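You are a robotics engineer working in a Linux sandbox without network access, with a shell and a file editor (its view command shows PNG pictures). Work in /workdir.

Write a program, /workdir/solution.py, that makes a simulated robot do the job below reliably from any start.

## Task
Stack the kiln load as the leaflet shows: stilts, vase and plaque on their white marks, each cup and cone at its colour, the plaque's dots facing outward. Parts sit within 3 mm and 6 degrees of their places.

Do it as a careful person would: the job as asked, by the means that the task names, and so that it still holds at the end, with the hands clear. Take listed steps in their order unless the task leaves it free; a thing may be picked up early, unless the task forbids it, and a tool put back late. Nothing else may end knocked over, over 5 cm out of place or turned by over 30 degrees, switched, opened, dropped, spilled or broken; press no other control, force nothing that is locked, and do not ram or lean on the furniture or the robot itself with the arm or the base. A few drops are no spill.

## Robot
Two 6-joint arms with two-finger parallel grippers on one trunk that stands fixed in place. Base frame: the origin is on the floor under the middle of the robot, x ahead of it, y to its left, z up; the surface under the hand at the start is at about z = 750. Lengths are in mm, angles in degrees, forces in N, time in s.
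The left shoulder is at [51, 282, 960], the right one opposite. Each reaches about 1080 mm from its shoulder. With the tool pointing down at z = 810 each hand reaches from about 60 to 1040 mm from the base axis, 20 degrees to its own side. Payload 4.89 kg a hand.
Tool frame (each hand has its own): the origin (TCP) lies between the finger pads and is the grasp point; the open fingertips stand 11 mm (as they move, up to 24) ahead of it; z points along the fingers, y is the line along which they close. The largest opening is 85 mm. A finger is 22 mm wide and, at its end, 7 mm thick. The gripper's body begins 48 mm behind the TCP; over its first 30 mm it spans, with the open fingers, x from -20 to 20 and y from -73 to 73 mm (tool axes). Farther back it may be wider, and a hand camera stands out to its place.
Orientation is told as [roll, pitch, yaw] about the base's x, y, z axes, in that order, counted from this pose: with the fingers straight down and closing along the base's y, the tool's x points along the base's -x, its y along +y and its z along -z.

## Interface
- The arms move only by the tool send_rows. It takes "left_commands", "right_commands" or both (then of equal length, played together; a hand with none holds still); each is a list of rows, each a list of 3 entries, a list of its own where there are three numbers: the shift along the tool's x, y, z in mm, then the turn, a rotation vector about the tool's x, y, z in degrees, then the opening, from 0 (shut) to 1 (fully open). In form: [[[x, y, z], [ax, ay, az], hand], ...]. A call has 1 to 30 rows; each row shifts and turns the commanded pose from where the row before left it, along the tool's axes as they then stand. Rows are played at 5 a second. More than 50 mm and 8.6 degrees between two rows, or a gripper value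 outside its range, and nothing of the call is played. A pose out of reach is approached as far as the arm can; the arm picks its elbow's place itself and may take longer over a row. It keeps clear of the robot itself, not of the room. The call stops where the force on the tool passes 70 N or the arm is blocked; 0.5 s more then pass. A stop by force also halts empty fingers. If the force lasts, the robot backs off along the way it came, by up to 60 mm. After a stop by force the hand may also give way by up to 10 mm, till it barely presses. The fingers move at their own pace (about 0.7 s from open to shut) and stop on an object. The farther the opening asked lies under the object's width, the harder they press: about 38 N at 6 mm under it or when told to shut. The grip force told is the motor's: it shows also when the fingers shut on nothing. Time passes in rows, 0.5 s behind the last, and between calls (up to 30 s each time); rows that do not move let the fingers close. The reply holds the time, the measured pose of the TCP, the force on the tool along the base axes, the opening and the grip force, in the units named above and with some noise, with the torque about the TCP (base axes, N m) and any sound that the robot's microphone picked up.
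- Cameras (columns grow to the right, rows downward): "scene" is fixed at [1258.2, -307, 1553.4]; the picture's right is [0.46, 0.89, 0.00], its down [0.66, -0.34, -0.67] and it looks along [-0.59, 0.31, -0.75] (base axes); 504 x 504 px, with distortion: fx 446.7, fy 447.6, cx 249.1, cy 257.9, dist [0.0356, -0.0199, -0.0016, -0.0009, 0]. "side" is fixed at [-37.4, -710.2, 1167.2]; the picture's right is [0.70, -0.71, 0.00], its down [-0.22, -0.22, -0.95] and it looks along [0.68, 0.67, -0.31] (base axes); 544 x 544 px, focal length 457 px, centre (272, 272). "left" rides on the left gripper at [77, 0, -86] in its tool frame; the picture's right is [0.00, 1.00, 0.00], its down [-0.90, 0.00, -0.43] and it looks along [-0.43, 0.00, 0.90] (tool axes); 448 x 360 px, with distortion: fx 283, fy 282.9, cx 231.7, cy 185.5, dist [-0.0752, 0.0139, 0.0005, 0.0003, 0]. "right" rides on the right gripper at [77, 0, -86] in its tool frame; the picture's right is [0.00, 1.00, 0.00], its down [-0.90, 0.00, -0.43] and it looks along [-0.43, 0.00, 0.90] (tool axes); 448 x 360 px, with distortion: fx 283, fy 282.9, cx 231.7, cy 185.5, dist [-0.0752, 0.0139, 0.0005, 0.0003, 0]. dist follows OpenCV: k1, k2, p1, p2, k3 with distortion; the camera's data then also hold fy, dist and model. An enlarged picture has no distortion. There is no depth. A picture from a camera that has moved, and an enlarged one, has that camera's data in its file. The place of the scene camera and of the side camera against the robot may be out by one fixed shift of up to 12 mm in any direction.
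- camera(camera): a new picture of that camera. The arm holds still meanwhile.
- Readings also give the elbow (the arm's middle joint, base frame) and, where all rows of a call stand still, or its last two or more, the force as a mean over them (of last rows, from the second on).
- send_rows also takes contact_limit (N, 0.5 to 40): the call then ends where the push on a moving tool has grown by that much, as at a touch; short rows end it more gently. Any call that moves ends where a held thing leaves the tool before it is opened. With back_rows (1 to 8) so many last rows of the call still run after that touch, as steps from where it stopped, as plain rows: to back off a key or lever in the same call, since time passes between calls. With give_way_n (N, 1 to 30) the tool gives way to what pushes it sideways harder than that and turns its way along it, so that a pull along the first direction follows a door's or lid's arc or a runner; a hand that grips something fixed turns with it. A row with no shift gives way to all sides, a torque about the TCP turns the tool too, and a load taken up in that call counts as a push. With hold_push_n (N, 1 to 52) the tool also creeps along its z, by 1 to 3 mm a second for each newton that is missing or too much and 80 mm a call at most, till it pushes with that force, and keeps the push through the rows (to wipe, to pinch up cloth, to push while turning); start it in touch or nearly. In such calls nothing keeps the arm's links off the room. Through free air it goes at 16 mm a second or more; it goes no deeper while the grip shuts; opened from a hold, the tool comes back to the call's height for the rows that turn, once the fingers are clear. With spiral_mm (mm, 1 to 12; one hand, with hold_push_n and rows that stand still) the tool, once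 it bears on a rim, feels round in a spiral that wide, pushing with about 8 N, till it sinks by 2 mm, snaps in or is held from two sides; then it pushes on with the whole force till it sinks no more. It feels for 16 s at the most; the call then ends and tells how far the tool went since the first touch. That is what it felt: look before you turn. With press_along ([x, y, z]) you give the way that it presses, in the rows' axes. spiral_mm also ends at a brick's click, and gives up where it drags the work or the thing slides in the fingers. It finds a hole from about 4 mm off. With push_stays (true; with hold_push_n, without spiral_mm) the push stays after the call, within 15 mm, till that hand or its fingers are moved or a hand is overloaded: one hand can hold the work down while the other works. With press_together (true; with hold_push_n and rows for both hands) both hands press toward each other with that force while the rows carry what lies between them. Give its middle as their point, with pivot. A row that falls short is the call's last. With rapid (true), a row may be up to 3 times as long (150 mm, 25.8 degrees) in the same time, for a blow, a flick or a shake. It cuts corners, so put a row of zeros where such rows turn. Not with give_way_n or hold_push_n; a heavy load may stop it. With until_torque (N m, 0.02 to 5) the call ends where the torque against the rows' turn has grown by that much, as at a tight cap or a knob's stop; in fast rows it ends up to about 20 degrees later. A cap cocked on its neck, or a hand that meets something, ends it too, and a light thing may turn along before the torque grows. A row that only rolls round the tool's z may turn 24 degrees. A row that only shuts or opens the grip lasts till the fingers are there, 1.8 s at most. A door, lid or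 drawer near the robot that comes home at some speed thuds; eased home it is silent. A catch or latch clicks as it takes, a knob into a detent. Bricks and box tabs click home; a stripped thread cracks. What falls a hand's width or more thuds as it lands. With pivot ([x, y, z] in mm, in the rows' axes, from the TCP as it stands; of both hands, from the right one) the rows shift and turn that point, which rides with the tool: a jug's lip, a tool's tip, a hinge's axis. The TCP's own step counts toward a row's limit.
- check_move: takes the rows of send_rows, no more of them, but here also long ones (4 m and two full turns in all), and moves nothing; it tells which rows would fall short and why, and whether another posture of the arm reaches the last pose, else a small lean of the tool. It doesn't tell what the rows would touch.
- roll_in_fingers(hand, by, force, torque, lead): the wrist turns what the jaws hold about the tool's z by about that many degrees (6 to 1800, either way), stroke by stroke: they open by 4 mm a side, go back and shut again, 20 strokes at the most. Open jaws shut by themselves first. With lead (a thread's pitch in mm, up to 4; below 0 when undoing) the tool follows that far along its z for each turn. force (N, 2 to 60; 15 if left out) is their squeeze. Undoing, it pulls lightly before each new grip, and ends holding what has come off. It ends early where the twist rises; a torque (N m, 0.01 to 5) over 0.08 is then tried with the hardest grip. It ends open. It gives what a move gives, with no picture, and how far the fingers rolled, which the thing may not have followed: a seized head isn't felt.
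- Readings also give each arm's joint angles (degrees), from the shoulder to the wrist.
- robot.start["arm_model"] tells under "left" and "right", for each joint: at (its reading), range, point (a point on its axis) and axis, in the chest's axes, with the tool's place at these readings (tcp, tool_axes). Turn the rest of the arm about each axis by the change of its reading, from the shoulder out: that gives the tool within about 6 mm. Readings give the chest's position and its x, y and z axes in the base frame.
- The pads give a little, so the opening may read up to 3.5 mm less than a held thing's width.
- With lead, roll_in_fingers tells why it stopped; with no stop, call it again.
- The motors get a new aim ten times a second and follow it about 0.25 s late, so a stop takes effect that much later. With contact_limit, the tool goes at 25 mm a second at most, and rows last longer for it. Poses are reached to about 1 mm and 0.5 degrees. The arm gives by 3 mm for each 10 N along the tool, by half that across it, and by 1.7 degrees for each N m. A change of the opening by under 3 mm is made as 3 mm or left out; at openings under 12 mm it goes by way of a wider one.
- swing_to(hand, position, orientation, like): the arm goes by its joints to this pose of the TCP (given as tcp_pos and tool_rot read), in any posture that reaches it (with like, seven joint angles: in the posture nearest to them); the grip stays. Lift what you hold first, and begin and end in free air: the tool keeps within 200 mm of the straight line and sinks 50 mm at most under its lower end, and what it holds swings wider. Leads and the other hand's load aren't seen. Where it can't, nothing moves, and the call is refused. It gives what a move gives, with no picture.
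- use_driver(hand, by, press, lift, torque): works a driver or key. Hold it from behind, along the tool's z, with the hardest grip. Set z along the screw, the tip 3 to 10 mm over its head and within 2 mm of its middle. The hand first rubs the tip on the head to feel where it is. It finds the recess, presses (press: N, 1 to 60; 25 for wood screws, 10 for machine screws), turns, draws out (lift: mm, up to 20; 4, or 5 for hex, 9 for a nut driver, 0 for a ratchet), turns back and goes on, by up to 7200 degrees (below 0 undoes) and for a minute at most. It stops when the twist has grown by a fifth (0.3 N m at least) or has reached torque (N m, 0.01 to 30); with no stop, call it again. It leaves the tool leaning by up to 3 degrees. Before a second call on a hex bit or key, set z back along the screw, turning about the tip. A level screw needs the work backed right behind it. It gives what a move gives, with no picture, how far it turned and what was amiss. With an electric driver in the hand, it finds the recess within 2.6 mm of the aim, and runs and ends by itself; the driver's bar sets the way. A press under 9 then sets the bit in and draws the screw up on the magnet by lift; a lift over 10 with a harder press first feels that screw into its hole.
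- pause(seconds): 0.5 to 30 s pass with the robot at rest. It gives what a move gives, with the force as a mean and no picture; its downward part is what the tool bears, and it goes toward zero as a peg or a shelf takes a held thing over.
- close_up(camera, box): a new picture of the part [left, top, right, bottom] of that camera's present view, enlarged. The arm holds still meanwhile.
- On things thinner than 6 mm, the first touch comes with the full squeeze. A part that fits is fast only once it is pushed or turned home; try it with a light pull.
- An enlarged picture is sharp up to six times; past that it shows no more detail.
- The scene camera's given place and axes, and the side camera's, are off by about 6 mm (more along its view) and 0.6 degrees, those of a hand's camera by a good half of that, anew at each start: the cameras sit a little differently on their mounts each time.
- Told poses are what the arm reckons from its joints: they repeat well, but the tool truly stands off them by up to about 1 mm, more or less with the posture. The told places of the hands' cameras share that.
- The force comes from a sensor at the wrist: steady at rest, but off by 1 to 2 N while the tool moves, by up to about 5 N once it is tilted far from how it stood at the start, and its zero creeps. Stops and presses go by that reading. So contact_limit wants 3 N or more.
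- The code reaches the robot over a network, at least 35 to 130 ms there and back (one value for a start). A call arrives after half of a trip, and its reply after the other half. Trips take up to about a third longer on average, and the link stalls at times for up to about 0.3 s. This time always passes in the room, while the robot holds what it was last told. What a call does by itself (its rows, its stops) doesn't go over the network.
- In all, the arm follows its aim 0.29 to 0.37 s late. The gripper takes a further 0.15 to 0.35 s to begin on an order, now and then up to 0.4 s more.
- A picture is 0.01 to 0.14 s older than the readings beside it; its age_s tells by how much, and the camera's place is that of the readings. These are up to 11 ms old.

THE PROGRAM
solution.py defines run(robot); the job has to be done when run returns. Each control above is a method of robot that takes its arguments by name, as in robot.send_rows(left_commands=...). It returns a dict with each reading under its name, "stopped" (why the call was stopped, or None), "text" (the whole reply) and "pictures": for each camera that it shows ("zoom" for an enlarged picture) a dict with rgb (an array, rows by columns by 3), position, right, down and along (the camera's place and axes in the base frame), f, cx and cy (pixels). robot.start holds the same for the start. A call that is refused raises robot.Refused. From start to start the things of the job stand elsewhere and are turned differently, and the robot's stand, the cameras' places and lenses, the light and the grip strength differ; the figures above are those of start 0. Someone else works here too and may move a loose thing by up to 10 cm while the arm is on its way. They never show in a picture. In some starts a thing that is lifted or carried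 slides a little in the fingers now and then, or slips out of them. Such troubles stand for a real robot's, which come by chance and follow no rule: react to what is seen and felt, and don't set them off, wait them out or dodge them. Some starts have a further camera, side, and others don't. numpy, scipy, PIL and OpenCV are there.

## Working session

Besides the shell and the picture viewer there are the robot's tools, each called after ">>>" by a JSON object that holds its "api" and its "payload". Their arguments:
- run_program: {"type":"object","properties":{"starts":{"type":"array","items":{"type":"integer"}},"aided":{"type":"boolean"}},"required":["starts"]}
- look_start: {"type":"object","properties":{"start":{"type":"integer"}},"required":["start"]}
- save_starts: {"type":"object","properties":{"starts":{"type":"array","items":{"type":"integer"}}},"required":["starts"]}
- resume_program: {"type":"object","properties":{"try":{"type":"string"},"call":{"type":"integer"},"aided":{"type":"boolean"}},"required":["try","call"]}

Start 0 reads:
clock: 0.0
left_tcp_pos: [611.7, 248.7, 1060.6]
left_tool_rot: [0.0, -0.1, 0.0]
left_ft_force: [0.0, 0.0, 0.0]
left_ft_torque: [0.0, 0.0, 0.0]
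left_opening: 85.3
left_grip_force: 0.0
left_joint angles: [3.8, 10.4, 0.0, 90.7, 101.2, 90.0, 3.8]
left_elbow: [136.0, 407.9, 1378.0]
right_tcp_pos: [512.4, -227.0, 1093.1]
right_tool_rot: [0.0, 0.0, 0.0]
right_ft_force: [0.0, 0.0, 0.0]
right_ft_torque: [0.0, 0.0, 0.0]
right_opening: 85.3
right_grip_force: 0.0
right_joint angles: [7.3, -2.1, 0.0, 99.4, 97.2, 90.0, 7.3]
right_elbow: [44.0, -415.1, 1385.1]
chest position: [-0.1, 0.0, 960.0]
chest axes: [[1.0, 0.0, 0.0], [0.0, 1.0, 0.0], [0.0, 0.0, 1.0]]
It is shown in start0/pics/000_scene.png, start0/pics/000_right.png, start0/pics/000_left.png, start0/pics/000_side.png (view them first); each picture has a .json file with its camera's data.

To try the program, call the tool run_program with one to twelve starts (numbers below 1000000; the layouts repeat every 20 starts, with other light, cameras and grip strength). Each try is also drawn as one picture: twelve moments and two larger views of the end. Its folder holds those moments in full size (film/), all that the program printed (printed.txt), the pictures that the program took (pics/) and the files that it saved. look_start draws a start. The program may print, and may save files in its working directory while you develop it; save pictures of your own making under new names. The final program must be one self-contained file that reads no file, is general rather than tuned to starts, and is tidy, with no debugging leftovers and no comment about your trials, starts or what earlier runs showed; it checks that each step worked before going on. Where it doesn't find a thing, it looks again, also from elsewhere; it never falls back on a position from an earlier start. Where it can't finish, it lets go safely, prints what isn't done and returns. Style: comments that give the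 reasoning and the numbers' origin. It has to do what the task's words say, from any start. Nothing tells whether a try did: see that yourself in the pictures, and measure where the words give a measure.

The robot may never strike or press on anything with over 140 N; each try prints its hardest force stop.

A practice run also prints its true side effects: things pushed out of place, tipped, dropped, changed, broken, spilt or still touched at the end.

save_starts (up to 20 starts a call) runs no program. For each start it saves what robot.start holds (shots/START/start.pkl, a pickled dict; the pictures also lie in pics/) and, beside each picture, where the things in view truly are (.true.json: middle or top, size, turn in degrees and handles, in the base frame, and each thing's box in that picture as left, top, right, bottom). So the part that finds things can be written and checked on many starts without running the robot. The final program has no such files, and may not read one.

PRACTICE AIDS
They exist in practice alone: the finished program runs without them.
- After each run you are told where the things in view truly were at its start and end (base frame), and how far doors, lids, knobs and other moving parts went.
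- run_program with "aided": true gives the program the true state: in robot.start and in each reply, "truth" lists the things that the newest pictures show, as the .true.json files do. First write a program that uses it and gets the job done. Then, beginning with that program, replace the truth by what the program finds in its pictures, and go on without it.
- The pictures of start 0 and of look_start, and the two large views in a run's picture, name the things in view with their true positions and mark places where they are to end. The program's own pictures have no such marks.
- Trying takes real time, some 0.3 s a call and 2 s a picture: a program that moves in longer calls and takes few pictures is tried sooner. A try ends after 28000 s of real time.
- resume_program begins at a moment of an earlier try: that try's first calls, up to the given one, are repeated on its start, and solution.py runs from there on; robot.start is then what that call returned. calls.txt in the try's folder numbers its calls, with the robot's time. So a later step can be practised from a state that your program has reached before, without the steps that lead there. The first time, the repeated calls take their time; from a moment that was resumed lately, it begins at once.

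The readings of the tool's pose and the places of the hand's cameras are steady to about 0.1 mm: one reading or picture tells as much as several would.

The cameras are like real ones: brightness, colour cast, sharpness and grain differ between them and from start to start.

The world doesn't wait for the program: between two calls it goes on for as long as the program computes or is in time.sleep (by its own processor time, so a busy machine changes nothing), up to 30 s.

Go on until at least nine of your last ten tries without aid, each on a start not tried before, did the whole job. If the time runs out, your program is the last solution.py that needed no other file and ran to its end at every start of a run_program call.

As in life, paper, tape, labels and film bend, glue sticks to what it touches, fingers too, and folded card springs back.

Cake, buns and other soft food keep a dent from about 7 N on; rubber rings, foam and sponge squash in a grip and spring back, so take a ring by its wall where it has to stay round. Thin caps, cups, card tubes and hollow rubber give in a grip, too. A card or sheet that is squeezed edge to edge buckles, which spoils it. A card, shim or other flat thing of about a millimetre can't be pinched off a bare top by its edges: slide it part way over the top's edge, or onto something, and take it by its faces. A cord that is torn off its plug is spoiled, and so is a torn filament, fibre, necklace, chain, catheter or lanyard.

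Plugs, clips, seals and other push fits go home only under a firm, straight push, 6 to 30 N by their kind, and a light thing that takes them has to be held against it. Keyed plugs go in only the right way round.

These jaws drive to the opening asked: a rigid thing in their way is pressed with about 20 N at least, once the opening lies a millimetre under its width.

```bash
cd /workdir; ls -laR . | head -60; cat start0/pics/*.json; nproc; free -g; python3 -c "import numpy, scipy, cv2, PIL; print(numpy.__version__, scipy.__version__, cv2.__version__, PIL.__version__)"; python3 --version
```

```text
.:
total 16
drwxr-xr-x  4 agent agent 4096 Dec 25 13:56 .
drwxr-xr-x 22 root  root  4096 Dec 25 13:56 ..
drwxr-xr-x  2 agent agent 4096 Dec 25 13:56 pics
drwxr-xr-x  3 agent agent 4096 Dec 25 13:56 start0

./pics:
total 8
drwxr-xr-x 2 agent agent 4096 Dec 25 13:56 .
drwxr-xr-x 4 agent agent 4096 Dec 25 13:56 ..

./start0:
total 12
drwxr-xr-x 3 agent agent 4096 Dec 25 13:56 .
drwxr-xr-x 4 agent agent 4096 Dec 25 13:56 ..
drwxr-xr-x 2 agent agent 4096 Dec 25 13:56 pics

./start0/pics:
total 1332
drwxr-xr-x 2 agent agent   4096 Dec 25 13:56 .
drwxr-xr-x 3 agent agent   4096 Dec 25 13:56 ..
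-rw-r--r-- 1 agent agent    271 Jan  1  1970 000_left.json
-rw-r--r-- 1 agent agent 242689 Jan  1  1970 000_left.png
-rw-r--r-- 1 agent agent    274 Jan  1  1970 000_right.json
-rw-r--r-- 1 agent agent 249326 Jan  1  1970 000_right.png
-rw-r--r-- 1 agent agent    277 Jan  1  1970 000_scene.json
-rw-r--r-- 1 agent agent 390073 Jan  1  1970 000_scene.png
-rw-r--r-- 1 agent agent    194 Jan  1  1970 000_side.json
-rw-r--r-- 1 agent agent 447807 Jan  1  1970 000_side.png
{"position": [535.0, 248.4, 1145.5], "right": [0.0021, 1.0, -0.0017], "down": [0.902, -0.0011, 0.4319], "along": [0.4319, -0.0024, -0.902], "f": 283.0, "cx": 231.7, "cy": 185.5, "fy": 282.9, "dist": [-0.0752, 0.0139, 0.0005, 0.0003, 0], "model": "radial", "age_s": 0.035}{"position": [434.6, -226.2, 1178.5], "right": [0.0017, 1.0, -0.0012], "down": [0.9031, -0.0011, 0.4294], "along": [0.4294, -0.0018, -0.9031], "f": 283.0, "cx": 231.7, "cy": 185.5, "fy": 282.9, "dist": [-0.0752, 0.0139, 0.0005, 0.0003, 0], "model": "radial", "age_s": 0.037}{"position": [1258.2, -307.0, 1553.4], "right": [0.4611, 0.8873, 0.0], "down": [0.6616, -0.3438, -0.6664], "along": [-0.5913, 0.3073, -0.7456], "f": 446.7, "cx": 249.1, "cy": 257.9, "fy": 447.6, "dist": [0.0356, -0.0199, -0.0016, -0.0009, 0], "model": "radial", "age_s": 0.083}{"position": [-37.4, -710.2, 1167.2], "right": [0.7042, -0.71, 0.0], "down": [-0.219, -0.2172, -0.9512], "along": [0.6753, 0.6699, -0.3085], "f": 457.0, "cx": 272.0, "cy": 272.0, "age_s": 0.109}2
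               total        used        free      shared  buff/cache   available
Mem:               3           0           3           0           0           3
Swap:              0           0           0
2.3.5 1.16.1 4.12.0 12.3.0
Python 3.13.15
```

View /workdir/start0/pics/000_scene.png

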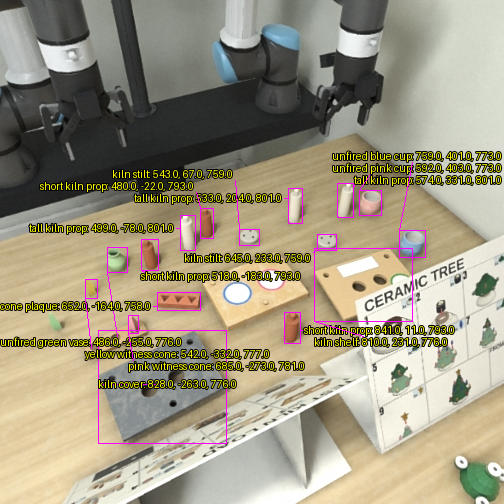

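View /workdir/start0/pics/000_right.png

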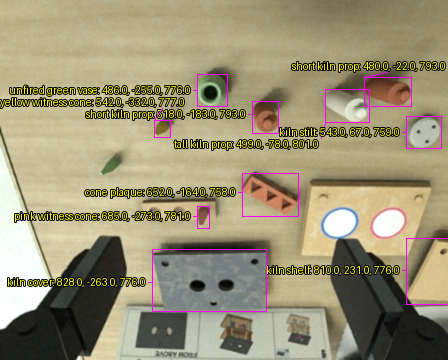

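View /workdir/start0/pics/000_left.png

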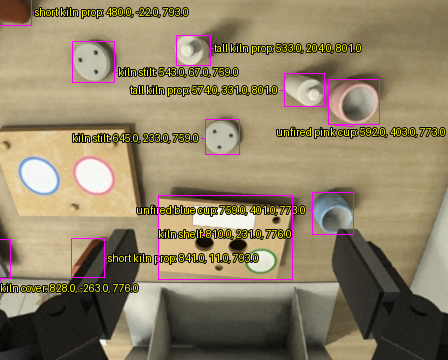

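View /workdir/start0/pics/000_side.png

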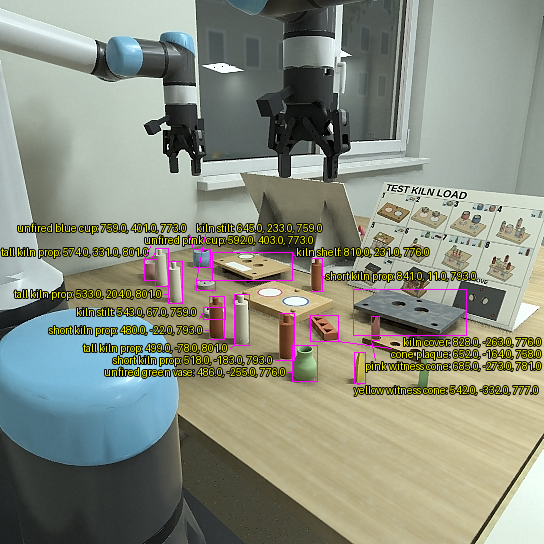

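>>> {"api": "save_starts", "payload": {"starts": [0,1,2,3,4,5,6,7,8,9,10,11,12,13,14,15,16,17,18,19]}}

```text
shots/0: start.pkl, pics/000_scene.true.json, pics/000_right.true.json, pics/000_left.true.json, pics/000_side.true.json
shots/1: start.pkl, pics/000_scene.true.json, pics/000_right.true.json, pics/000_left.true.json, pics/000_side.true.json
shots/2: start.pkl, pics/000_scene.true.json, pics/000_right.true.json, pics/000_left.true.json, pics/000_side.true.json
shots/3: start.pkl, pics/000_scene.true.json, pics/000_right.true.json, pics/000_left.true.json, pics/000_side.true.json
shots/4: start.pkl, pics/000_scene.true.json, pics/000_right.true.json, pics/000_left.true.json, pics/000_side.true.json
shots/5: start.pkl, pics/000_scene.true.json, pics/000_right.true.json, pics/000_left.true.json, pics/000_side.true.json
shots/6: start.pkl, pics/000_scene.true.json, pics/000_right.true.json, pics/000_left.true.json, pics/000_side.true.json
shots/7: start.pkl, pics/000_scene.true.json, pics/000_right.true.json, pics/000_left.true.json, pics/000_side.true.json
shots/8: start.pkl, pics/000_scene.true.json, pics/000_right.true.json, pics/000_left.true.json, pics/000_side.true.json
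shots/9: start.pkl, pics/000_scene.true.json, pics/000_right.true.json, pics/000_left.true.json, pics/000_side.true.json
shots/10: start.pkl, pics/000_scene.true.json, pics/000_right.true.json, pics/000_left.true.json, pics/000_side.true.json
shots/11: start.pkl, pics/000_scene.true.json, pics/000_right.true.json, pics/000_left.true.json, pics/000_side.true.json
shots/12: start.pkl, pics/000_scene.true.json, pics/000_right.true.json, pics/000_left.true.json, pics/000_side.true.json
shots/13: start.pkl, pics/000_scene.true.json, pics/000_right.true.json, pics/000_left.true.json, pics/000_side.true.json
shots/14: start.pkl, pics/000_scene.true.json, pics/000_right.true.json, pics/000_left.true.json, pics/000_side.true.json
shots/15: start.pkl, pics/000_scene.true.json, pics/000_right.true.json, pics/000_left.true.json, pics/000_side.true.json
shots/16: start.pkl, pics/000_scene.true.json, pics/000_right.true.json, pics/000_left.true.json, pics/000_side.true.json
shots/17: start.pkl, pics/000_scene.true.json, pics/000_right.true.json, pics/000_left.true.json, pics/000_side.true.json
shots/18: start.pkl, pics/000_scene.true.json, pics/000_right.true.json, pics/000_left.true.json, pics/000_side.true.json
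shots/19: start.pkl, pics/000_scene.true.json, pics/000_right.true.json, pics/000_left.true.json, pics/000_side.true.json
```

```bash
cd /workdir; ls -R shots/0; cat shots/0/pics/000_scene.true.json; echo; python3 -c "
import pickle
s=pickle.load(open('shots/0/start.pkl','rb'))
for k,v in s.items():
    if k=='pictures':
        for c,p in v.items():
            print(c,{a:(b if a!='rgb' else b.shape) for a,b in p.items()})
    else: print(k,':',v)
"
```

```text
shots/0:
pics
start.pkl

shots/0/pics:
000_left.json
000_left.png
000_left.true.json
000_right.json
000_right.png
000_right.true.json
000_scene.json
000_scene.png
000_scene.true.json
000_side.json
000_side.png
000_side.true.json
{"time_s": 0.0, "things": [{"name": "tall kiln prop", "centre": [533.0, 204.0, 801.0], "size": [28.0, 28.0, 101.0], "yaw": -91.0, "tilt": 0, "foot_top_z": [750.0, 851.0], "box": [288, 188, 302, 223]}, {"name": "tall kiln prop", "centre": [499.0, -78.0, 801.0], "size": [28.0, 28.0, 101.0], "yaw": -7.0, "tilt": 0, "foot_top_z": [750.0, 851.0], "box": [180, 215, 195, 250]}, {"name": "tall kiln prop", "centre": [574.0, 331.0, 801.0], "size": [28.0, 28.0, 101.0], "yaw": 33.0, "tilt": 0, "foot_top_z": [750.0, 851.0], "box": [337, 183, 353, 217]}, {"name": "short kiln prop", "centre": [841.0, 11.0, 793.0], "size": [28.0, 28.0, 86.0], "yaw": 65.0, "tilt": 0, "foot_top_z": [750.0, 836.0], "box": [284, 312, 300, 343]}, {"name": "short kiln prop", "centre": [518.0, -183.0, 793.0], "size": [28.0, 28.0, 86.0], "yaw": -19.0, "tilt": 0, "foot_top_z": [750.0, 836.0], "box": [141, 239, 158, 270]}, {"name": "short kiln prop", "centre": [480.0, -22.0, 793.0], "size": [28.0, 28.0, 86.0], "yaw": 107.0, "tilt": 0, "foot_top_z": [750.0, 836.0], "box": [200, 208, 213, 238]}, {"name": "kiln stilt", "centre": [543.0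, 67.0, 759.0], "size": [48.0, 48.0, 18.0], "yaw": 21.0, "tilt": 0, "foot_top_z": [750.0, 768.0], "box": [239, 229, 259, 245]}, {"name": "unfired pink cup", "centre": [592.0, 403.0, 773.0], "size": [50.0, 50.0, 46.0], "yaw": 108.0, "tilt": 0, "foot_top_z": [750.0, 796.0], "box": [359, 190, 381, 215]}, {"name": "kiln stilt", "centre": [645.0, 233.0, 759.0], "size": [48.0, 48.0, 18.0], "yaw": 106.0, "tilt": 0, "foot_top_z": [750.0, 768.0], "box": [317, 234, 336, 250]}, {"name": "unfired blue cup", "centre": [759.0, 401.0, 773.0], "size": [50.0, 50.0, 46.0], "yaw": -38.0, "tilt": 0, "foot_top_z": [750.0, 796.0], "box": [399, 230, 425, 257]}, {"name": "kiln shelf", "centre": [810.0, 231.0, 776.0], "size": [200.0, 140.0, 9.0], "yaw": -96.0, "tilt": 0, "foot_top_z": [772.0, 781.0], "box": [314, 248, 412, 321]}, {"name": "kiln cover", "centre": [828.0, -263.0, 776.0], "size": [200.0, 140.0, 9.0], "yaw": -87.0, "tilt": 0, "foot_top_z": [772.0, 781.0], "box": [98, 330, 226, 443]}, {"name": "unfired green vase", "centre": [486.0, -255.0, 776.0], "size": [41.0, 40.0, 52.0], "yaw": -177.0, "tilt": 0, "foot_top_z": [750.0, 802.0], "box": [107, 247, 127, 272]}, {"name": "cone plaque", "centre": [652.0, -164.0, 758.0], "size": [90.0, 30.0, 16.0], "yaw": -121.0, "tilt": 0, "foot_top_z": [750.0, 766.0], "box": [157, 292, 200, 310]}, {"name": "yellow witness cone", "centre": [542.0, -332.0, 777.0], "size": [16.0, 14.0, 54.0], "yaw": -129.0, "tilt": 0, "foot_top_z": [750.0, 804.0], "box": [85, 279, 97, 298]}, {"name": "pink witness cone", "centre": [685.0, -273.0, 781.0], "size": [16.0, 14.0, 54.0], "yaw": -88.0, "tilt": 0, "foot_top_z": [754.0, 808.0], "box": [128, 315, 138, 333]}]}
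stopped : None
text : clock: 0.0
left_tcp_pos: [611.7, 248.7, 1060.6]
left_tool_rot: [0.0, -0.1, 0.0]
left_ft_force: [0.0, 0.0, 0.0]
left_ft_torque: [0.0, 0.0, 0.0]
left_opening: 85.3
left_grip_force: 0.0
left_joint angles: [3.8, 10.4, 0.0, 90.7, 101.2, 90.0, 3.8]
left_elbow: [136.0, 407.9, 1378.0]
right_tcp_pos: [512.4, -227.0, 1093.1]
right_tool_rot: [0.0, 0.0, 0.0]
right_ft_force: [0.0, 0.0, 0.0]
right_ft_torque: [0.0, 0.0, 0.0]
right_opening: 85.3
right_grip_force: 0.0
right_joint angles: [7.3, -2.1, 0.0, 99.4, 97.2, 90.0, 7.3]
right_elbow: [44.0, -415.1, 1385.1]
chest position: [-0.1, 0.0, 960.0]
chest axes: [[1.0, 0.0, 0.0], [0.0, 1.0, 0.0], [0.0, 0.0, 1.0]]
clock : 0.0
left_tcp_pos : [611.7, 248.7, 1060.6]
left_tool_rot : [0.0, -0.1, 0.0]
left_ft_force : [0.0, 0.0, 0.0]
left_ft_torque : [0.0, 0.0, 0.0]
left_opening : 85.3
left_grip_force : 0.0
left_joint angles : [3.8, 10.4, 0.0, 90.7, 101.2, 90.0, 3.8]
left_elbow : [136.0, 407.9, 1378.0]
right_tcp_pos : [512.4, -227.0, 1093.1]
right_tool_rot : [0.0, 0.0, 0.0]
right_ft_force : [0.0, 0.0, 0.0]
right_ft_torque : [0.0, 0.0, 0.0]
right_opening : 85.3
right_grip_force : 0.0
right_joint angles : [7.3, -2.1, 0.0, 99.4, 97.2, 90.0, 7.3]
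right_elbow : [44.0, -415.1, 1385.1]
chest position : [-0.1, 0.0, 960.0]
chest axes : [[1.0, 0.0, 0.0], [0.0, 1.0, 0.0], [0.0, 0.0, 1.0]]
scene {'position': array([1258.2, -307. , 1553.4]), 'right': array([0.4611, 0.8873, 0.    ]), 'down': array([ 0.6616, -0.3438, -0.6664]), 'along': array([-0.5913,  0.3073, -0.7456]), 'f': 446.7, 'cx': 249.1, 'cy': 257.9, 'fy': 447.6, 'dist': array([ 0.0356, -0.0199, -0.0016, -0.0009,  0.    ]), 'model': 'radial', 'age_s': 0.083, 'rgb': (504, 504, 3)}
right {'position': array([ 434.6, -226.2, 1178.5]), 'right': array([ 0.0017,  1.    , -0.0012]), 'down': array([ 0.9031, -0.0011,  0.4294]), 'along': array([ 0.4294, -0.0018, -0.9031]), 'f': 283.0, 'cx': 231.7, 'cy': 185.5, 'fy': 282.9, 'dist': array([-0.0752,  0.0139,  0.0005,  0.0003,  0.    ]), 'model': 'radial', 'age_s': 0.037, 'rgb': (360, 448, 3)}
left {'position': array([ 535. ,  248.4, 1145.5]), 'right': array([ 0.0021,  1.    , -0.0017]), 'down': array([ 0.902 , -0.0011,  0.4319]), 'along': array([ 0.4319, -0.0024, -0.902 ]), 'f': 283.0, 'cx': 231.7, 'cy': 185.5, 'fy': 282.9, 'dist': array([-0.0752,  0.0139,  0.0005,  0.0003,  0.    ]), 'model': 'radial', 'age_s': 0.035, 'rgb': (360, 448, 3)}
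side {'position': array([ -37.4, -710.2, 1167.2]), 'right': array([ 0.7042, -0.71  ,  0.    ]), 'down': array([-0.219 , -0.2172, -0.9512]), 'along': array([ 0.6753,  0.6699, -0.3085]), 'f': 457.0, 'cx': 272.0, 'cy': 272.0, 'age_s': 0.109, 'rgb': (544, 544, 3)}
arm_model : {'left': {'at': [3.84, 10.42, 0.0, 90.7, 101.22, 89.98, 3.8], 'range': [[-170.0, 170.0], [-95.0, 112.0], [0.0, 0.0], [2.0, 164.0], [-66.0, 273.0], [-170.0, 170.0], [-175.0, 175.0]], 'point': [[60.0, 420.0, 0.0], [50.8, 282.3, 0.0], [50.8, 282.3, 0.0], [136.2, 407.9, 418.0], [520.0, 382.1, 342.4], [511.5, 255.4, 342.4], [611.5, 248.7, 242.6]], 'axis': [[0.0, 0.0, -1.0], [0.067, 0.9978, 0.0], [0.0, 0.0, 0.0], [0.067, 0.9978, 0.0], [-0.067, -0.9978, 0.0], [0.9978, -0.067, 0.0019], [-0.0019, 0.0004, 1.0]], 'slides': [False, False, False, False, False, False, False], 'tcp': [611.7, 248.6, 100.6], 'tool_axes': [[-1.0, 0.0008, -0.0019], [0.0008, 1.0, -0.0004], [0.0019, -0.0004, -1.0]]}, 'right': {'at': [7.3, -2.1, 0.0, 99.38, 97.24, 89.99, 7.32], 'range': [[-170.0, 170.0], [-95.0, 112.0], [0.0, 0.0], [2.0, 164.0], [-66.0, 273.0], [-170.0, 170.0], [-175.0, 175.0]], 'point': [[60.0, -420.0, 0.0], [42.5, -283.1, 0.0], [42.5, -283.1, 0.0], [43.7, -415.0, 424.7], [429.4, -365.7, 375.0], [413.3, -239.7, 375.0], [512.4, -227.0, 275.0]], 'axis': [[0.0, 0.0, 1.0], [-0.127, 0.9919, 0.0], [0.0, 0.0, 0.0], [-0.127, 0.9919, 0.0], [0.127, -0.9919, 0.0], [-0.9919, -0.127, 0.0008], [-0.0008, 0.0001, -1.0]], 'slides': [False, False, False, False, False, False, False], 'tcp': [512.3, -227.0, 132.9], 'tool_axes': [[-1.0, 0.0004, 0.0008], [0.0004, 1.0, 0.0001], [-0.0008, 0.0001, -1.0]]}}
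```

```bash
cd /workdir; mkdir -p tmp; python3 -c "
import cv2, numpy as np
for cam in ['scene','side']:
  for g in range(0,20,6):
    ims=[cv2.imread(f'shots/{i}/pics/000_{cam}.png') for i in range(g,min(g+6,20))]
    ims=[i if i is not None else np.zeros_like(ims[0]) for i in ims]
    while len(ims)<6: ims.append(np.zeros_like(ims[0]))
    ims=[cv2.resize(i,(540,540)) for i in ims]
    cv2.imwrite(f'tmp/{cam}_{g}.png',np.vstack([np.hstack(ims[:3]),np.hstack(ims[3:])]))
"
```

```text
(no output)
```

View /workdir/tmp/scene_0.png

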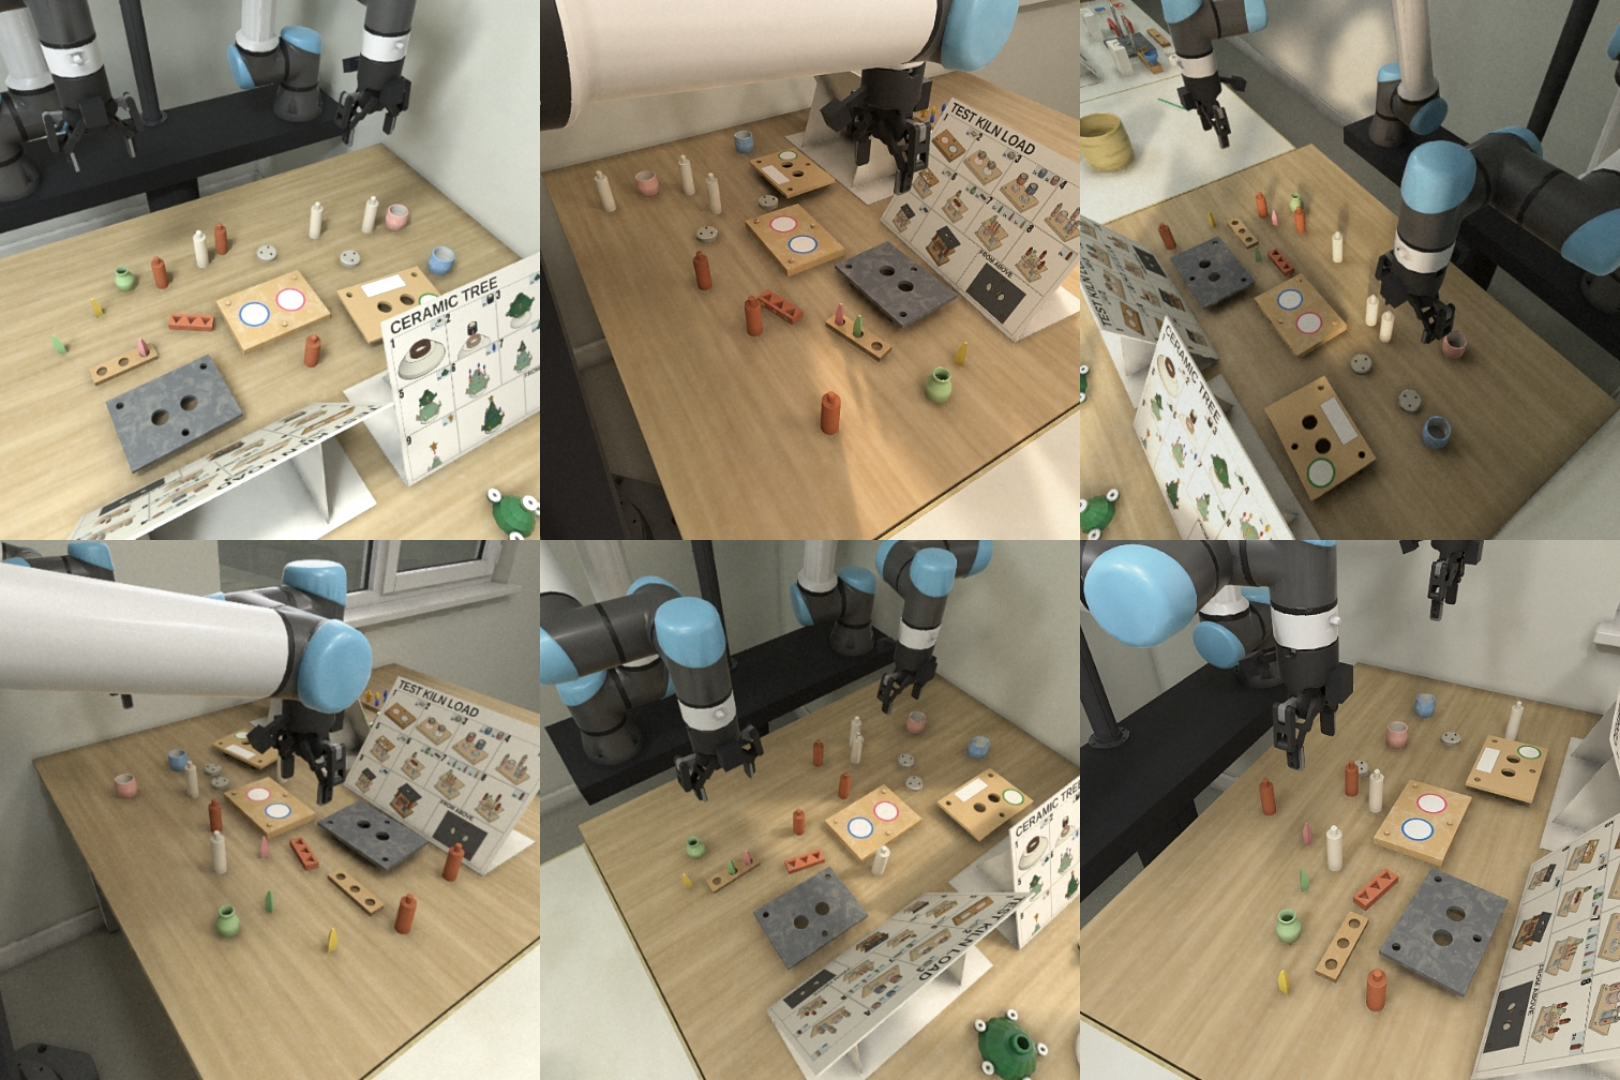

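View /workdir/tmp/side_0.png

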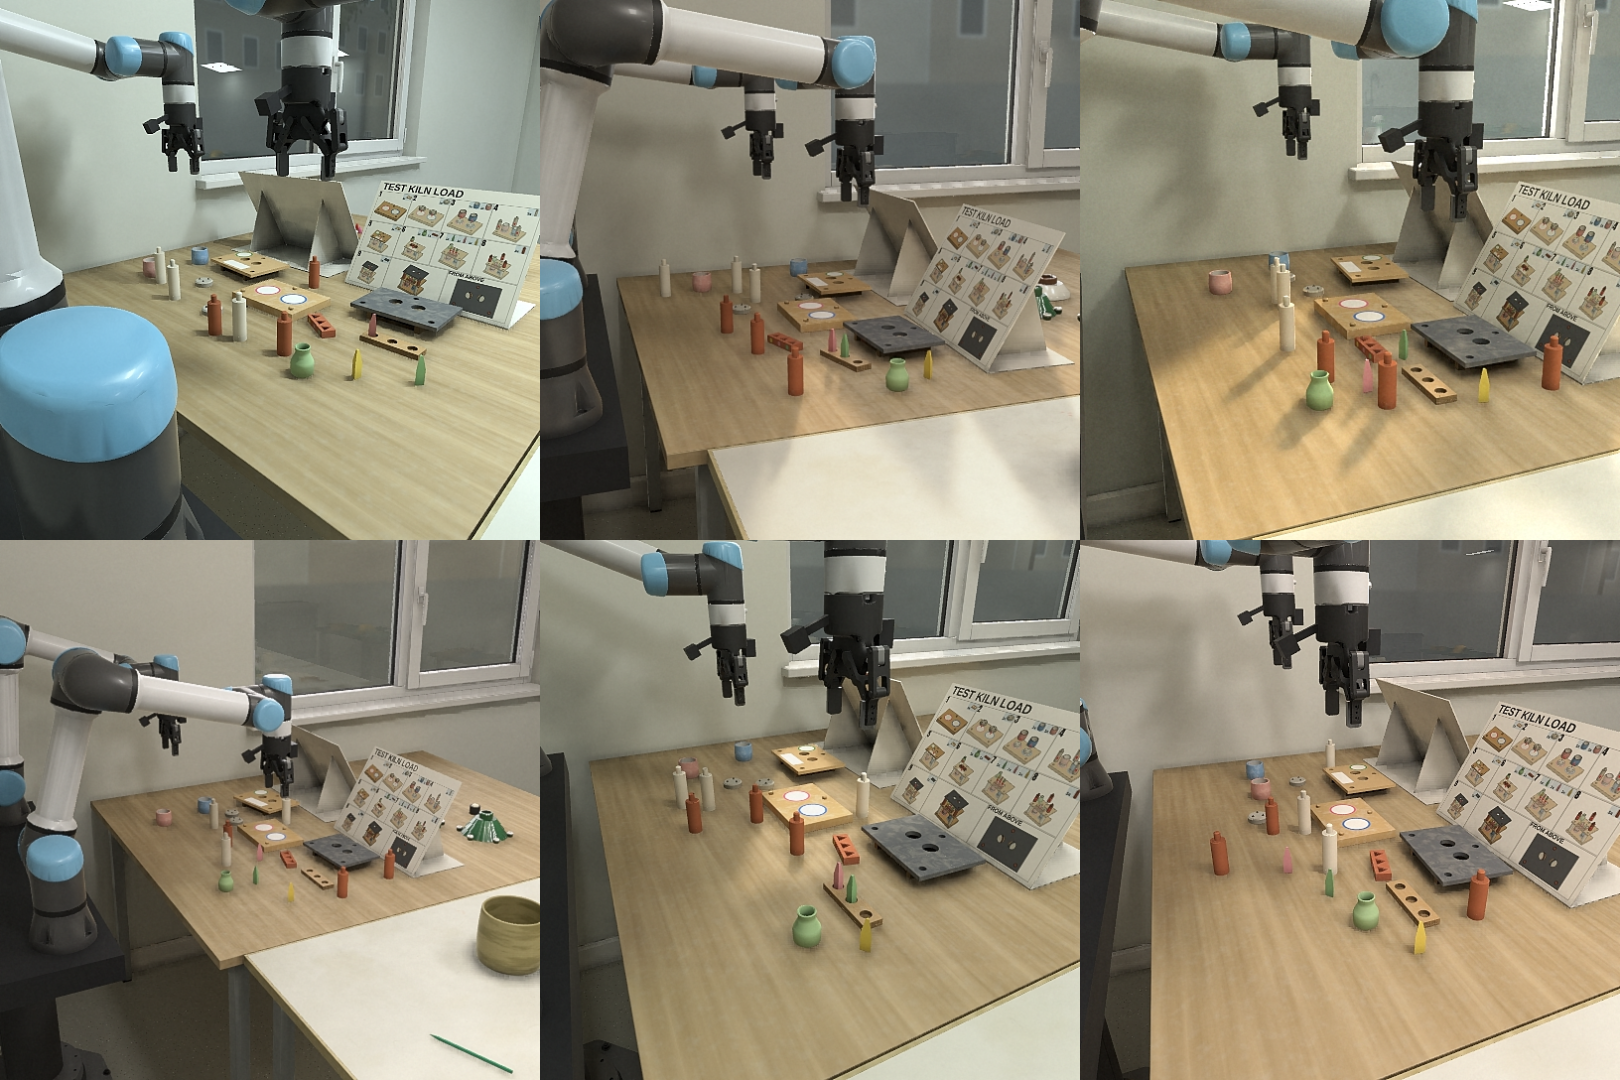

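```bash
cd /workdir; cat > tmp/truth.py <<'EOF'
import json,glob,pickle,collections
def truth(i):
    T={}
    for f in glob.glob(f'/workdir/shots/{i}/pics/*.true.json'):
        d=json.load(open(f))
        for t in d['things']:
            T[(t['name'],tuple(t.get('centre',t.get('top',[]))))]=t
    return list(T.values())
if __name__=='__main__':
    by=collections.defaultdict(list)
    for i in range(20):
        for t in truth(i): by[t['name']].append((i,t))
    for n,l in by.items():
        print(n,len(l),l[0][1]['size'], set(k for _,t in l for k in t))
        print('   ',' '.join(f"{i}:({t['centre'][0]:.0f},{t['centre'][1]:.0f},{t['centre'][2]:.0f}|{t['yaw']:.0f})" for i,t in l))
    for i in range(20):
        s=pickle.load(open(f'/workdir/shots/{i}/start.pkl','rb'))
        print(i,s['left_tcp_pos'],s['left_tool_rot'],s['right_tcp_pos'],s['right_tool_rot'],s['chest position'],list(s['pictures']), s['pictures']['scene']['position'], s['pictures']['left']['f'],s['pictures']['left']['rgb'].shape)
EOF
python3 tmp/truth.py
```

```text
tall kiln prop 60 [28.0, 28.0, 101.0] {'tilt', 'size', 'foot_top_z', 'centre', 'box', 'name', 'yaw'}
    0:(533,204,801|-91) 0:(499,-78,801|-7) 0:(574,331,801|33) 1:(548,297,801|-35) 1:(524,409,801|-30) 1:(333,435,801|-167) 2:(569,116,801|17) 2:(515,-98,801|-136) 2:(569,171,801|-147) 3:(594,-125,801|-42) 3:(907,90,801|47) 3:(674,160,801|-119) 4:(756,-78,801|163) 4:(404,146,801|180) 4:(455,108,801|119) 5:(538,-83,801|-144) 5:(739,485,801|7) 5:(542,99,801|-4) 6:(844,-33,801|-55) 6:(439,155,801|-119) 6:(574,-163,801|-103) 7:(855,33,801|-148) 7:(515,91,801|53) 7:(513,183,801|-166) 8:(551,257,801|143) 8:(475,-58,801|-68) 8:(871,55,801|29) 9:(757,407,801|-107) 9:(893,29,801|22) 9:(524,304,801|-143) 10:(552,203,801|-147) 10:(805,152,801|129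) 10:(640,452,801|57) 11:(633,36,801|103) 11:(529,72,801|124) 11:(892,17,801|-22) 12:(855,368,801|-174) 12:(573,-61,801|114) 12:(580,67,801|-26) 13:(434,-57,801|151) 13:(484,64,801|104) 13:(530,-88,801|-171) 14:(907,82,801|-10) 14:(617,48,801|-42) 14:(627,270,801|-179) 15:(813,-65,801|-104) 15:(433,195,801|-38) 15:(572,108,801|-37) 16:(667,359,801|86) 16:(608,160,801|13) 16:(828,312,801|-119) 17:(568,-82,801|-80) 17:(564,20,801|49) 17:(554,294,801|-18) 18:(851,371,801|-153) 18:(605,-126,801|-33) 18:(590,142,801|32) 19:(965,74,801|104) 19:(685,19,801|-57) 19:(666,130,801|-140)
short kiln prop 60 [28.0, 28.0, 86.0] {'tilt', 'size', 'foot_top_z', 'centre', 'box', 'name', 'yaw'}
    0:(841,11,793|65) 0:(518,-183,793|-19) 0:(480,-22,793|107) 1:(470,-332,793|-2) 1:(458,-97,793|42) 1:(426,63,793|-54) 2:(593,-370,793|161) 2:(536,-252,793|126) 2:(863,-406,793|68) 3:(653,-2,793|-146) 3:(972,-409,793|-64) 3:(792,-449,793|134) 4:(557,-162,793|56) 4:(534,0,793|82) 4:(402,15,793|33) 5:(474,123,793|-95) 5:(715,-299,793|-2) 5:(345,-7,793|-2) 6:(499,-17,793|120) 6:(487,-322,793|175) 6:(497,-127,793|12) 7:(530,-183,793|-148) 7:(569,27,793|45) 7:(503,-116,793|53) 8:(878,-74,793|102) 8:(582,-193,793|-10) 8:(549,-330,793|-39) 9:(780,-444,793|103) 9:(559,-193,793|-41) 9:(615,-14,793|66) 10:(555,-318,793|5) 10:(477,11,793|-84) 10:(498,-157,793|144) 11:(589,107,793|36) 11:(573,-62,793|-58) 11:(653,-375,793|80) 12:(823,1,793|80) 12:(780,-472,793|99) 12:(627,-167,793|118) 13:(640,-440,793|10) 13:(511,8,793|65) 13:(578,-290,793|171) 14:(589,-27,793|-68) 14:(688,-477,793|-114) 14:(904,-432,793|-153) 15:(650,-144,793|111) 15:(597,-121,793|-177) 15:(543,171,793|-119) 16:(550,-72,793|83) 16:(941,-48,793|-125) 16:(627,-25,793|-115) 17:(469,84,793|-93) 17:(511,-116,793|-29) 17:(601,-446,793|-157) 18:(600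,-49,793|35) 18:(593,26,793|14) 18:(721,-465,793|-1) 19:(534,-56,793|-53) 19:(971,-59,793|-33) 19:(659,-64,793|95)
kiln stilt 40 [48.0, 48.0, 18.0] {'tilt', 'size', 'foot_top_z', 'centre', 'box', 'name', 'yaw'}
    0:(543,67,759|21) 0:(645,233,759|106) 1:(669,258,759|-140) 1:(491,213,759|68) 2:(661,198,759|-53) 2:(631,327,759|-76) 3:(754,163,759|92) 3:(772,236,759|10) 4:(620,176,759|141) 4:(547,217,759|-179) 5:(455,201,759|-156) 5:(610,408,759|58) 6:(662,154,759|106) 6:(548,112,759|61) 7:(686,174,759|54) 7:(680,256,759|157) 8:(646,149,759|80) 8:(702,271,759|109) 9:(738,153,759|-25) 9:(748,246,759|-101) 10:(669,274,759|87) 10:(577,354,759|98) 11:(754,169,759|84) 11:(663,221,759|117) 12:(649,178,759|-9) 12:(573,155,759|-173) 13:(628,158,759|-10) 13:(610,244,759|10) 14:(753,151,759|54) 14:(696,251,759|36) 15:(684,163,759|152) 15:(668,263,759|64) 16:(824,140,759|90) 16:(732,165,759|120) 17:(574,155,759|-62) 17:(628,286,759|-164) 18:(708,171,759|157) 18:(622,209,759|79) 19:(739,178,759|-16) 19:(697,256,759|85)
unfired pink cup 20 [50.0, 50.0, 46.0] {'tilt', 'size', 'foot_top_z', 'centre', 'box', 'name', 'yaw'}
    0:(592,403,773|108) 1:(437,460,773|15) 2:(465,290,773|157) 3:(536,262,773|-18) 4:(462,336,773|-52) 5:(492,342,773|152) 6:(493,413,773|-6) 7:(446,419,773|-34) 8:(504,359,773|-176) 9:(660,212,773|-177) 10:(409,388,773|-22) 11:(567,365,773|-108) 12:(422,264,773|43) 13:(538,180,773|11) 14:(602,427,773|-119) 15:(419,392,773|-40) 16:(604,430,773|-136) 17:(547,429,773|33) 18:(604,312,773|140) 19:(620,304,773|10)
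unfired blue cup 20 [50.0, 50.0, 46.0] {'tilt', 'size', 'foot_top_z', 'centre', 'box', 'name', 'yaw'}
    0:(759,401,773|-38) 1:(740,540,773|-11) 2:(639,411,773|-180) 3:(704,310,773|-168) 4:(640,404,773|107) 5:(508,502,773|42) 6:(715,416,773|-3) 7:(601,270,773|10) 8:(767,400,773|105) 9:(741,336,773|59) 10:(760,557,773|80) 11:(763,329,773|25) 12:(534,320,773|111) 13:(678,392,773|103) 14:(828,402,773|8) 15:(582,281,773|-129) 16:(724,345,773|179) 17:(651,411,773|161) 18:(722,364,773|107) 19:(712,398,773|-173)
kiln shelf 20 [200.0, 140.0, 9.0] {'tilt', 'size', 'foot_top_z', 'centre', 'box', 'name', 'yaw'}
    0:(810,231,776|-96) 1:(773,329,776|-88) 2:(829,275,776|-95) 3:(914,255,776|-76) 4:(780,261,776|-91) 5:(765,329,776|-89) 6:(836,261,776|-92) 7:(805,232,776|-90) 8:(826,223,776|-95) 9:(874,271,776|-85) 10:(832,324,776|-86) 11:(883,219,776|-90) 12:(829,227,776|-96) 13:(769,235,776|-83) 14:(926,249,776|-91) 15:(807,242,776|-87) 16:(936,258,776|-91) 17:(807,238,776|-86) 18:(842,231,776|-89) 19:(899,232,776|-87)
kiln cover 20 [200.0, 140.0, 9.0] {'tilt', 'size', 'foot_top_z', 'centre', 'box', 'name', 'yaw'}
    0:(828,-263,776|-87) 1:(740,-141,776|-86) 2:(816,-236,776|-89) 3:(918,-235,776|-86) 4:(759,-277,776|-93) 5:(770,-141,776|-95) 6:(806,-218,776|-90) 7:(824,-234,776|-90) 8:(823,-238,776|-87) 9:(866,-231,776|-94) 10:(805,-135,776|-90) 11:(860,-263,776|-103) 12:(830,-219,776|-87) 13:(779,-237,776|-94) 14:(907,-241,776|-91) 15:(810,-226,776|-87) 16:(905,-235,776|-90) 17:(816,-242,776|-92) 18:(850,-226,776|-96) 19:(917,-262,776|-81)
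unfired green vase 20 [41.0, 40.0, 52.0] {'tilt', 'size', 'foot_top_z', 'centre', 'name', 'yaw'}
    0:(486,-255,776|-177) 1:(650,-370,776|71) 2:(497,-334,776|-64) 3:(527,-274,776|9) 4:(466,-396,776|-138) 5:(539,-252,776|-90) 6:(746,-442,776|-66) 7:(591,-289,776|-154) 8:(722,-423,776|22) 9:(620,-407,776|-166) 10:(559,-227,776|-63) 11:(570,-277,776|161) 12:(607,-394,776|-81) 13:(416,-245,776|54) 14:(635,-412,776|26) 15:(487,-293,776|132) 16:(637,-413,776|93) 17:(564,-305,776|-120) 18:(655,-437,776|-68) 19:(624,-399,776|-139)
cone plaque 20 [90.0, 30.0, 16.0] {'tilt', 'size', 'foot_top_z', 'centre', 'box', 'name', 'yaw'}
    0:(652,-164,758|-121) 1:(523,-73,758|-71) 2:(650,-173,758|-90) 3:(765,-190,758|75) 4:(640,-205,758|-105) 5:(632,-107,758|-107) 6:(668,-163,758|-84) 7:(688,-176,758|-91) 8:(703,-204,758|-92) 9:(642,-178,758|157) 10:(557,32,758|2) 11:(596,-144,758|-61) 12:(704,-177,758|-66) 13:(549,-223,758|-25) 14:(673,-203,758|94) 15:(542,-179,758|-178) 16:(683,-173,758|-56) 17:(604,-176,758|90) 18:(635,-215,758|-124) 19:(767,-175,758|-71)
yellow witness cone 20 [16.0, 14.0, 54.0] {'tilt', 'size', 'foot_top_z', 'centre', 'name', 'yaw'}
    0:(542,-332,777|-129) 1:(726,-346,777|170) 2:(736,-413,777|-133) 3:(656,-413,777|-130) 4:(531,-450,777|69) 5:(586,-341,777|-129) 6:(739,-377,777|-6) 7:(660,-447,777|-8) 8:(719,-322,777|135) 9:(869,-401,777|151) 10:(611,-298,777|-166) 11:(846,-434,777|22) 12:(730,-392,777|-1) 13:(820,-399,777|-29) 14:(883,-387,777|124) 15:(787,-421,777|-10) 16:(803,-336,777|-111) 17:(792,-374,777|-79) 18:(799,-426,777|119) 19:(720,-409,777|33)
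pink witness cone 20 [16.0, 14.0, 54.0] {'tilt', 'size', 'foot_top_z', 'centre', 'box', 'name', 'yaw'}
    0:(685,-273,781|-88) 1:(600,-166,781|-74) 2:(584,-315,777|-118) 3:(694,-139,777|-9) 4:(567,-312,781|-89) 5:(465,-56,777|-146) 6:(623,-271,777|-84) 7:(640,-208,777|32) 8:(657,-165,777|-11) 9:(660,-277,777|-3) 10:(713,-170,754|-141) 11:(692,-195,777|82) 12:(733,-271,754|-87) 13:(659,-255,777|70) 14:(676,-285,777|134) 15:(632,-295,777|58) 16:(787,-194,781|-94) 17:(518,-206,777|-89) 18:(730,-312,781|-95) 19:(663,-233,777|-118)
0 [611.7, 248.7, 1060.6] [0.0, -0.1, 0.0] [512.4, -227.0, 1093.1] [0.0, 0.0, 0.0] [-0.1, 0.0, 960.0] ['scene', 'right', 'left', 'side'] [1258.2 -307.  1553.4] 283.0 (360, 448, 3)
1 [562.3, 253.2, 1087.5] [0.0, 0.0, 0.0] [633.7, -192.7, 1074.2] [0.0, 0.0, 0.0] [-0.0, 0.1, 960.1] ['scene', 'right', 'left', 'side'] [ 225.9 -675.5 1437.1] 283.0 (360, 448, 3)
2 [658.5, 297.7, 1061.8] [0.0, 0.0, 0.0] [674.2, -372.1, 1048.3] [-0.1, -0.1, 0.0] [0.2, 0.0, 960.0] ['scene', 'right', 'left', 'side'] [ 972.8  551.5 1629.1] 283.0 (360, 448, 3)
3 [564.0, 245.5, 1012.3] [0.0, 0.0, 0.1] [665.3, -305.2, 1031.1] [0.0, 0.0, 0.1] [-0.2, -0.1, 960.1] ['scene', 'right', 'left', 'side'] [ 272.7 -779.8 1416. ] 283.0 (360, 448, 3)
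4 [542.5, 139.7, 995.1] [0.0, 0.0, 0.0] [569.1, -324.1, 1056.5] [0.0, 0.0, 0.0] [0.1, -0.1, 959.9] ['scene', 'right', 'left', 'side'] [1021.8 -484.4 1593.1] 283.0 (360, 448, 3)
5 [568.9, 337.6, 1093.6] [0.0, 0.0, 0.0] [541.1, -145.2, 1064.5] [0.0, 0.1, 0.0] [0.1, -0.1, 960.0] ['scene', 'right', 'left', 'side'] [ 829.3 -637.9 1462.5] 283.0 (360, 448, 3)
6 [581.0, 189.1, 1067.3] [0.0, 0.0, 0.0] [583.0, -336.4, 1036.5] [0.0, 0.0, 0.1] [-0.0, -0.0, 960.1] ['scene', 'right', 'left', 'side'] [1063.9 -631.5 1975.2] 283.0 (360, 448, 3)
7 [643.7, 291.7, 998.0] [-0.1, 0.0, 0.1] [663.5, -309.0, 1024.8] [-0.1, 0.0, 0.0] [0.1, -0.1, 960.1] ['scene', 'right', 'left', 'side'] [1214.3 -109.6 1654.6] 283.0 (360, 448, 3)
8 [593.7, 261.6, 1053.4] [-0.1, 0.1, 0.1] [533.0, -172.8, 1046.9] [0.0, 0.0, 0.0] [-0.0, 0.0, 959.9] ['scene', 'right', 'left', 'side'] [1017.2 -586.9 1555.3] 283.0 (360, 448, 3)
9 [637.9, 195.1, 999.4] [0.0, 0.0, 0.0] [669.2, -326.5, 1059.4] [0.0, 0.0, 0.1] [-0.0, 0.0, 960.1] ['scene', 'right', 'left', 'side'] [1358.7 -399.6 1424.8] 283.0 (360, 448, 3)
10 [585.4, 362.2, 1046.4] [0.0, 0.0, 0.0] [532.7, -173.8, 1024.5] [0.0, 0.0, 0.0] [-0.2, -0.1, 960.0] ['scene', 'right', 'left', 'side'] [ 171.6 -891.9 2255.2] 283.0 (360, 448, 3)
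11 [559.4, 315.0, 995.2] [0.0, 0.0, 0.1] [702.4, -330.8, 1027.3] [0.0, 0.0, 0.0] [-0.1, 0.0, 960.1] ['scene', 'right', 'left', 'side'] [1073.6  392.2 1659.8] 283.0 (360, 448, 3)
12 [621.5, 236.8, 1010.4] [0.0, 0.1, 0.1] [666.8, -328.8, 1037.4] [0.0, 0.0, 0.2] [0.2, 0.0, 960.1] ['scene', 'right', 'left', 'side'] [ 322.  -827.  1394.3] 283.0 (360, 448, 3)
13 [656.1, 151.7, 1004.8] [0.0, 0.0, 0.0] [562.6, -334.8, 1066.9] [0.0, 0.0, 0.0] [0.1, -0.0, 959.9] ['scene', 'right', 'left', 'side'] [   81.2 -1025.9  1627.2] 283.0 (360, 448, 3)
14 [519.0, 211.8, 996.1] [0.0, 0.0, 0.0] [554.8, -289.3, 1066.4] [0.0, 0.1, -0.1] [0.0, -0.2, 960.0] ['scene', 'right', 'left', 'side'] [ 584.4 -733.2 1538.9] 283.0 (360, 448, 3)
15 [515.5, 220.3, 1044.4] [0.0, 0.0, 0.0] [672.8, -409.2, 996.6] [0.1, 0.0, 0.0] [-0.1, 0.0, 960.0] ['scene', 'right', 'left', 'side'] [  62.5 -671.4 1404.3] 283.0 (360, 448, 3)
16 [566.1, 209.5, 1055.3] [-0.1, 0.0, 0.0] [506.4, -240.0, 1085.9] [0.0, 0.0, 0.0] [-0.1, -0.0, 960.0] ['scene', 'right', 'left', 'side'] [ 488.7 -591.7 1691.2] 283.0 (360, 448, 3)
17 [536.7, 291.8, 1064.5] [0.0, 0.0, 0.0] [616.8, -256.8, 1090.1] [0.0, 0.0, 0.0] [-0.1, -0.0, 960.1] ['scene', 'right', 'left', 'side'] [ 218.2 -763.3 1465. ] 283.0 (360, 448, 3)
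18 [706.0, 278.5, 1005.8] [0.0, 0.0, 0.0] [610.1, -197.9, 1026.3] [0.0, 0.0, 0.0] [0.0, 0.0, 960.1] ['scene', 'right', 'left', 'side'] [1392.3  184.1 1519.7] 283.0 (360, 448, 3)
19 [568.0, 278.6, 991.7] [0.0, -0.1, 0.0] [557.4, -305.7, 1062.9] [0.0, 0.0, 0.0] [-0.1, -0.1, 960.1] ['scene', 'right', 'left', 'side'] [1201.7 -796.5 1856.1] 283.0 (360, 448, 3)
```

>>> {"api": "look_start", "payload": {"start": 1}}

```text
clock: 0.0
left_tcp_pos: [562.3, 253.2, 1087.5]
left_tool_rot: [0.0, 0.0, 0.0]
left_ft_force: [0.0, 0.0, 0.0]
left_ft_torque: [0.0, 0.0, 0.0]
left_opening: 85.3
left_grip_force: 0.2
left_joint angles: [3.7, 3.2, 0.0, 94.9, 98.1, 90.0, 3.7]
left_elbow: [83.0, 411.1, 1383.9]
right_tcp_pos: [633.7, -192.7, 1074.2]
right_tool_rot: [0.0, 0.0, 0.0]
right_ft_force: [0.0, 0.0, 0.0]
right_ft_torque: [0.0, 0.0, 0.0]
right_opening: 85.3
right_grip_force: 0.0
right_joint angles: [9.1, 15.6, 0.0, 82.2, 97.8, 90.0, 9.1]
right_elbow: [170.8, -394.9, 1369.0]
chest position: [-0.0, 0.1, 960.1]
chest axes: [[1.0, 0.0, 0.0], [0.0, 1.0, 0.0], [0.0, 0.0, 1.0]]
pictures: runs/002_start1/pics/000_scene.png, runs/002_start1/pics/000_right.png, runs/002_start1/pics/000_left.png, runs/002_start1/pics/000_side.png
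```

View /workdir/runs/002_start1/pics/000_scene.png

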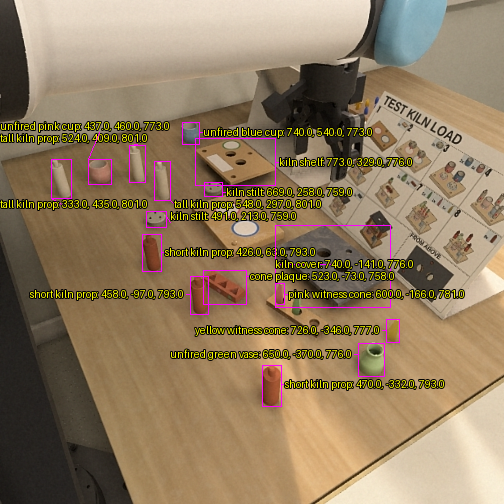

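```bash
cd /workdir; python3 -c "
import cv2, numpy as np
for cam in ['scene']:
  for g in [6,14]:
    idx=list(range(6,14)) if g==6 else list(range(14,20))
    ims=[cv2.imread(f'shots/{i}/pics/000_{cam}.png') for i in idx]
    while len(ims)<8: ims.append(np.zeros_like(ims[0]))
    cv2.imwrite(f'tmp/{cam}_{g}.png',np.vstack([np.hstack(ims[:4]),np.hstack(ims[4:])]))
"
```

```text
(no output)
```

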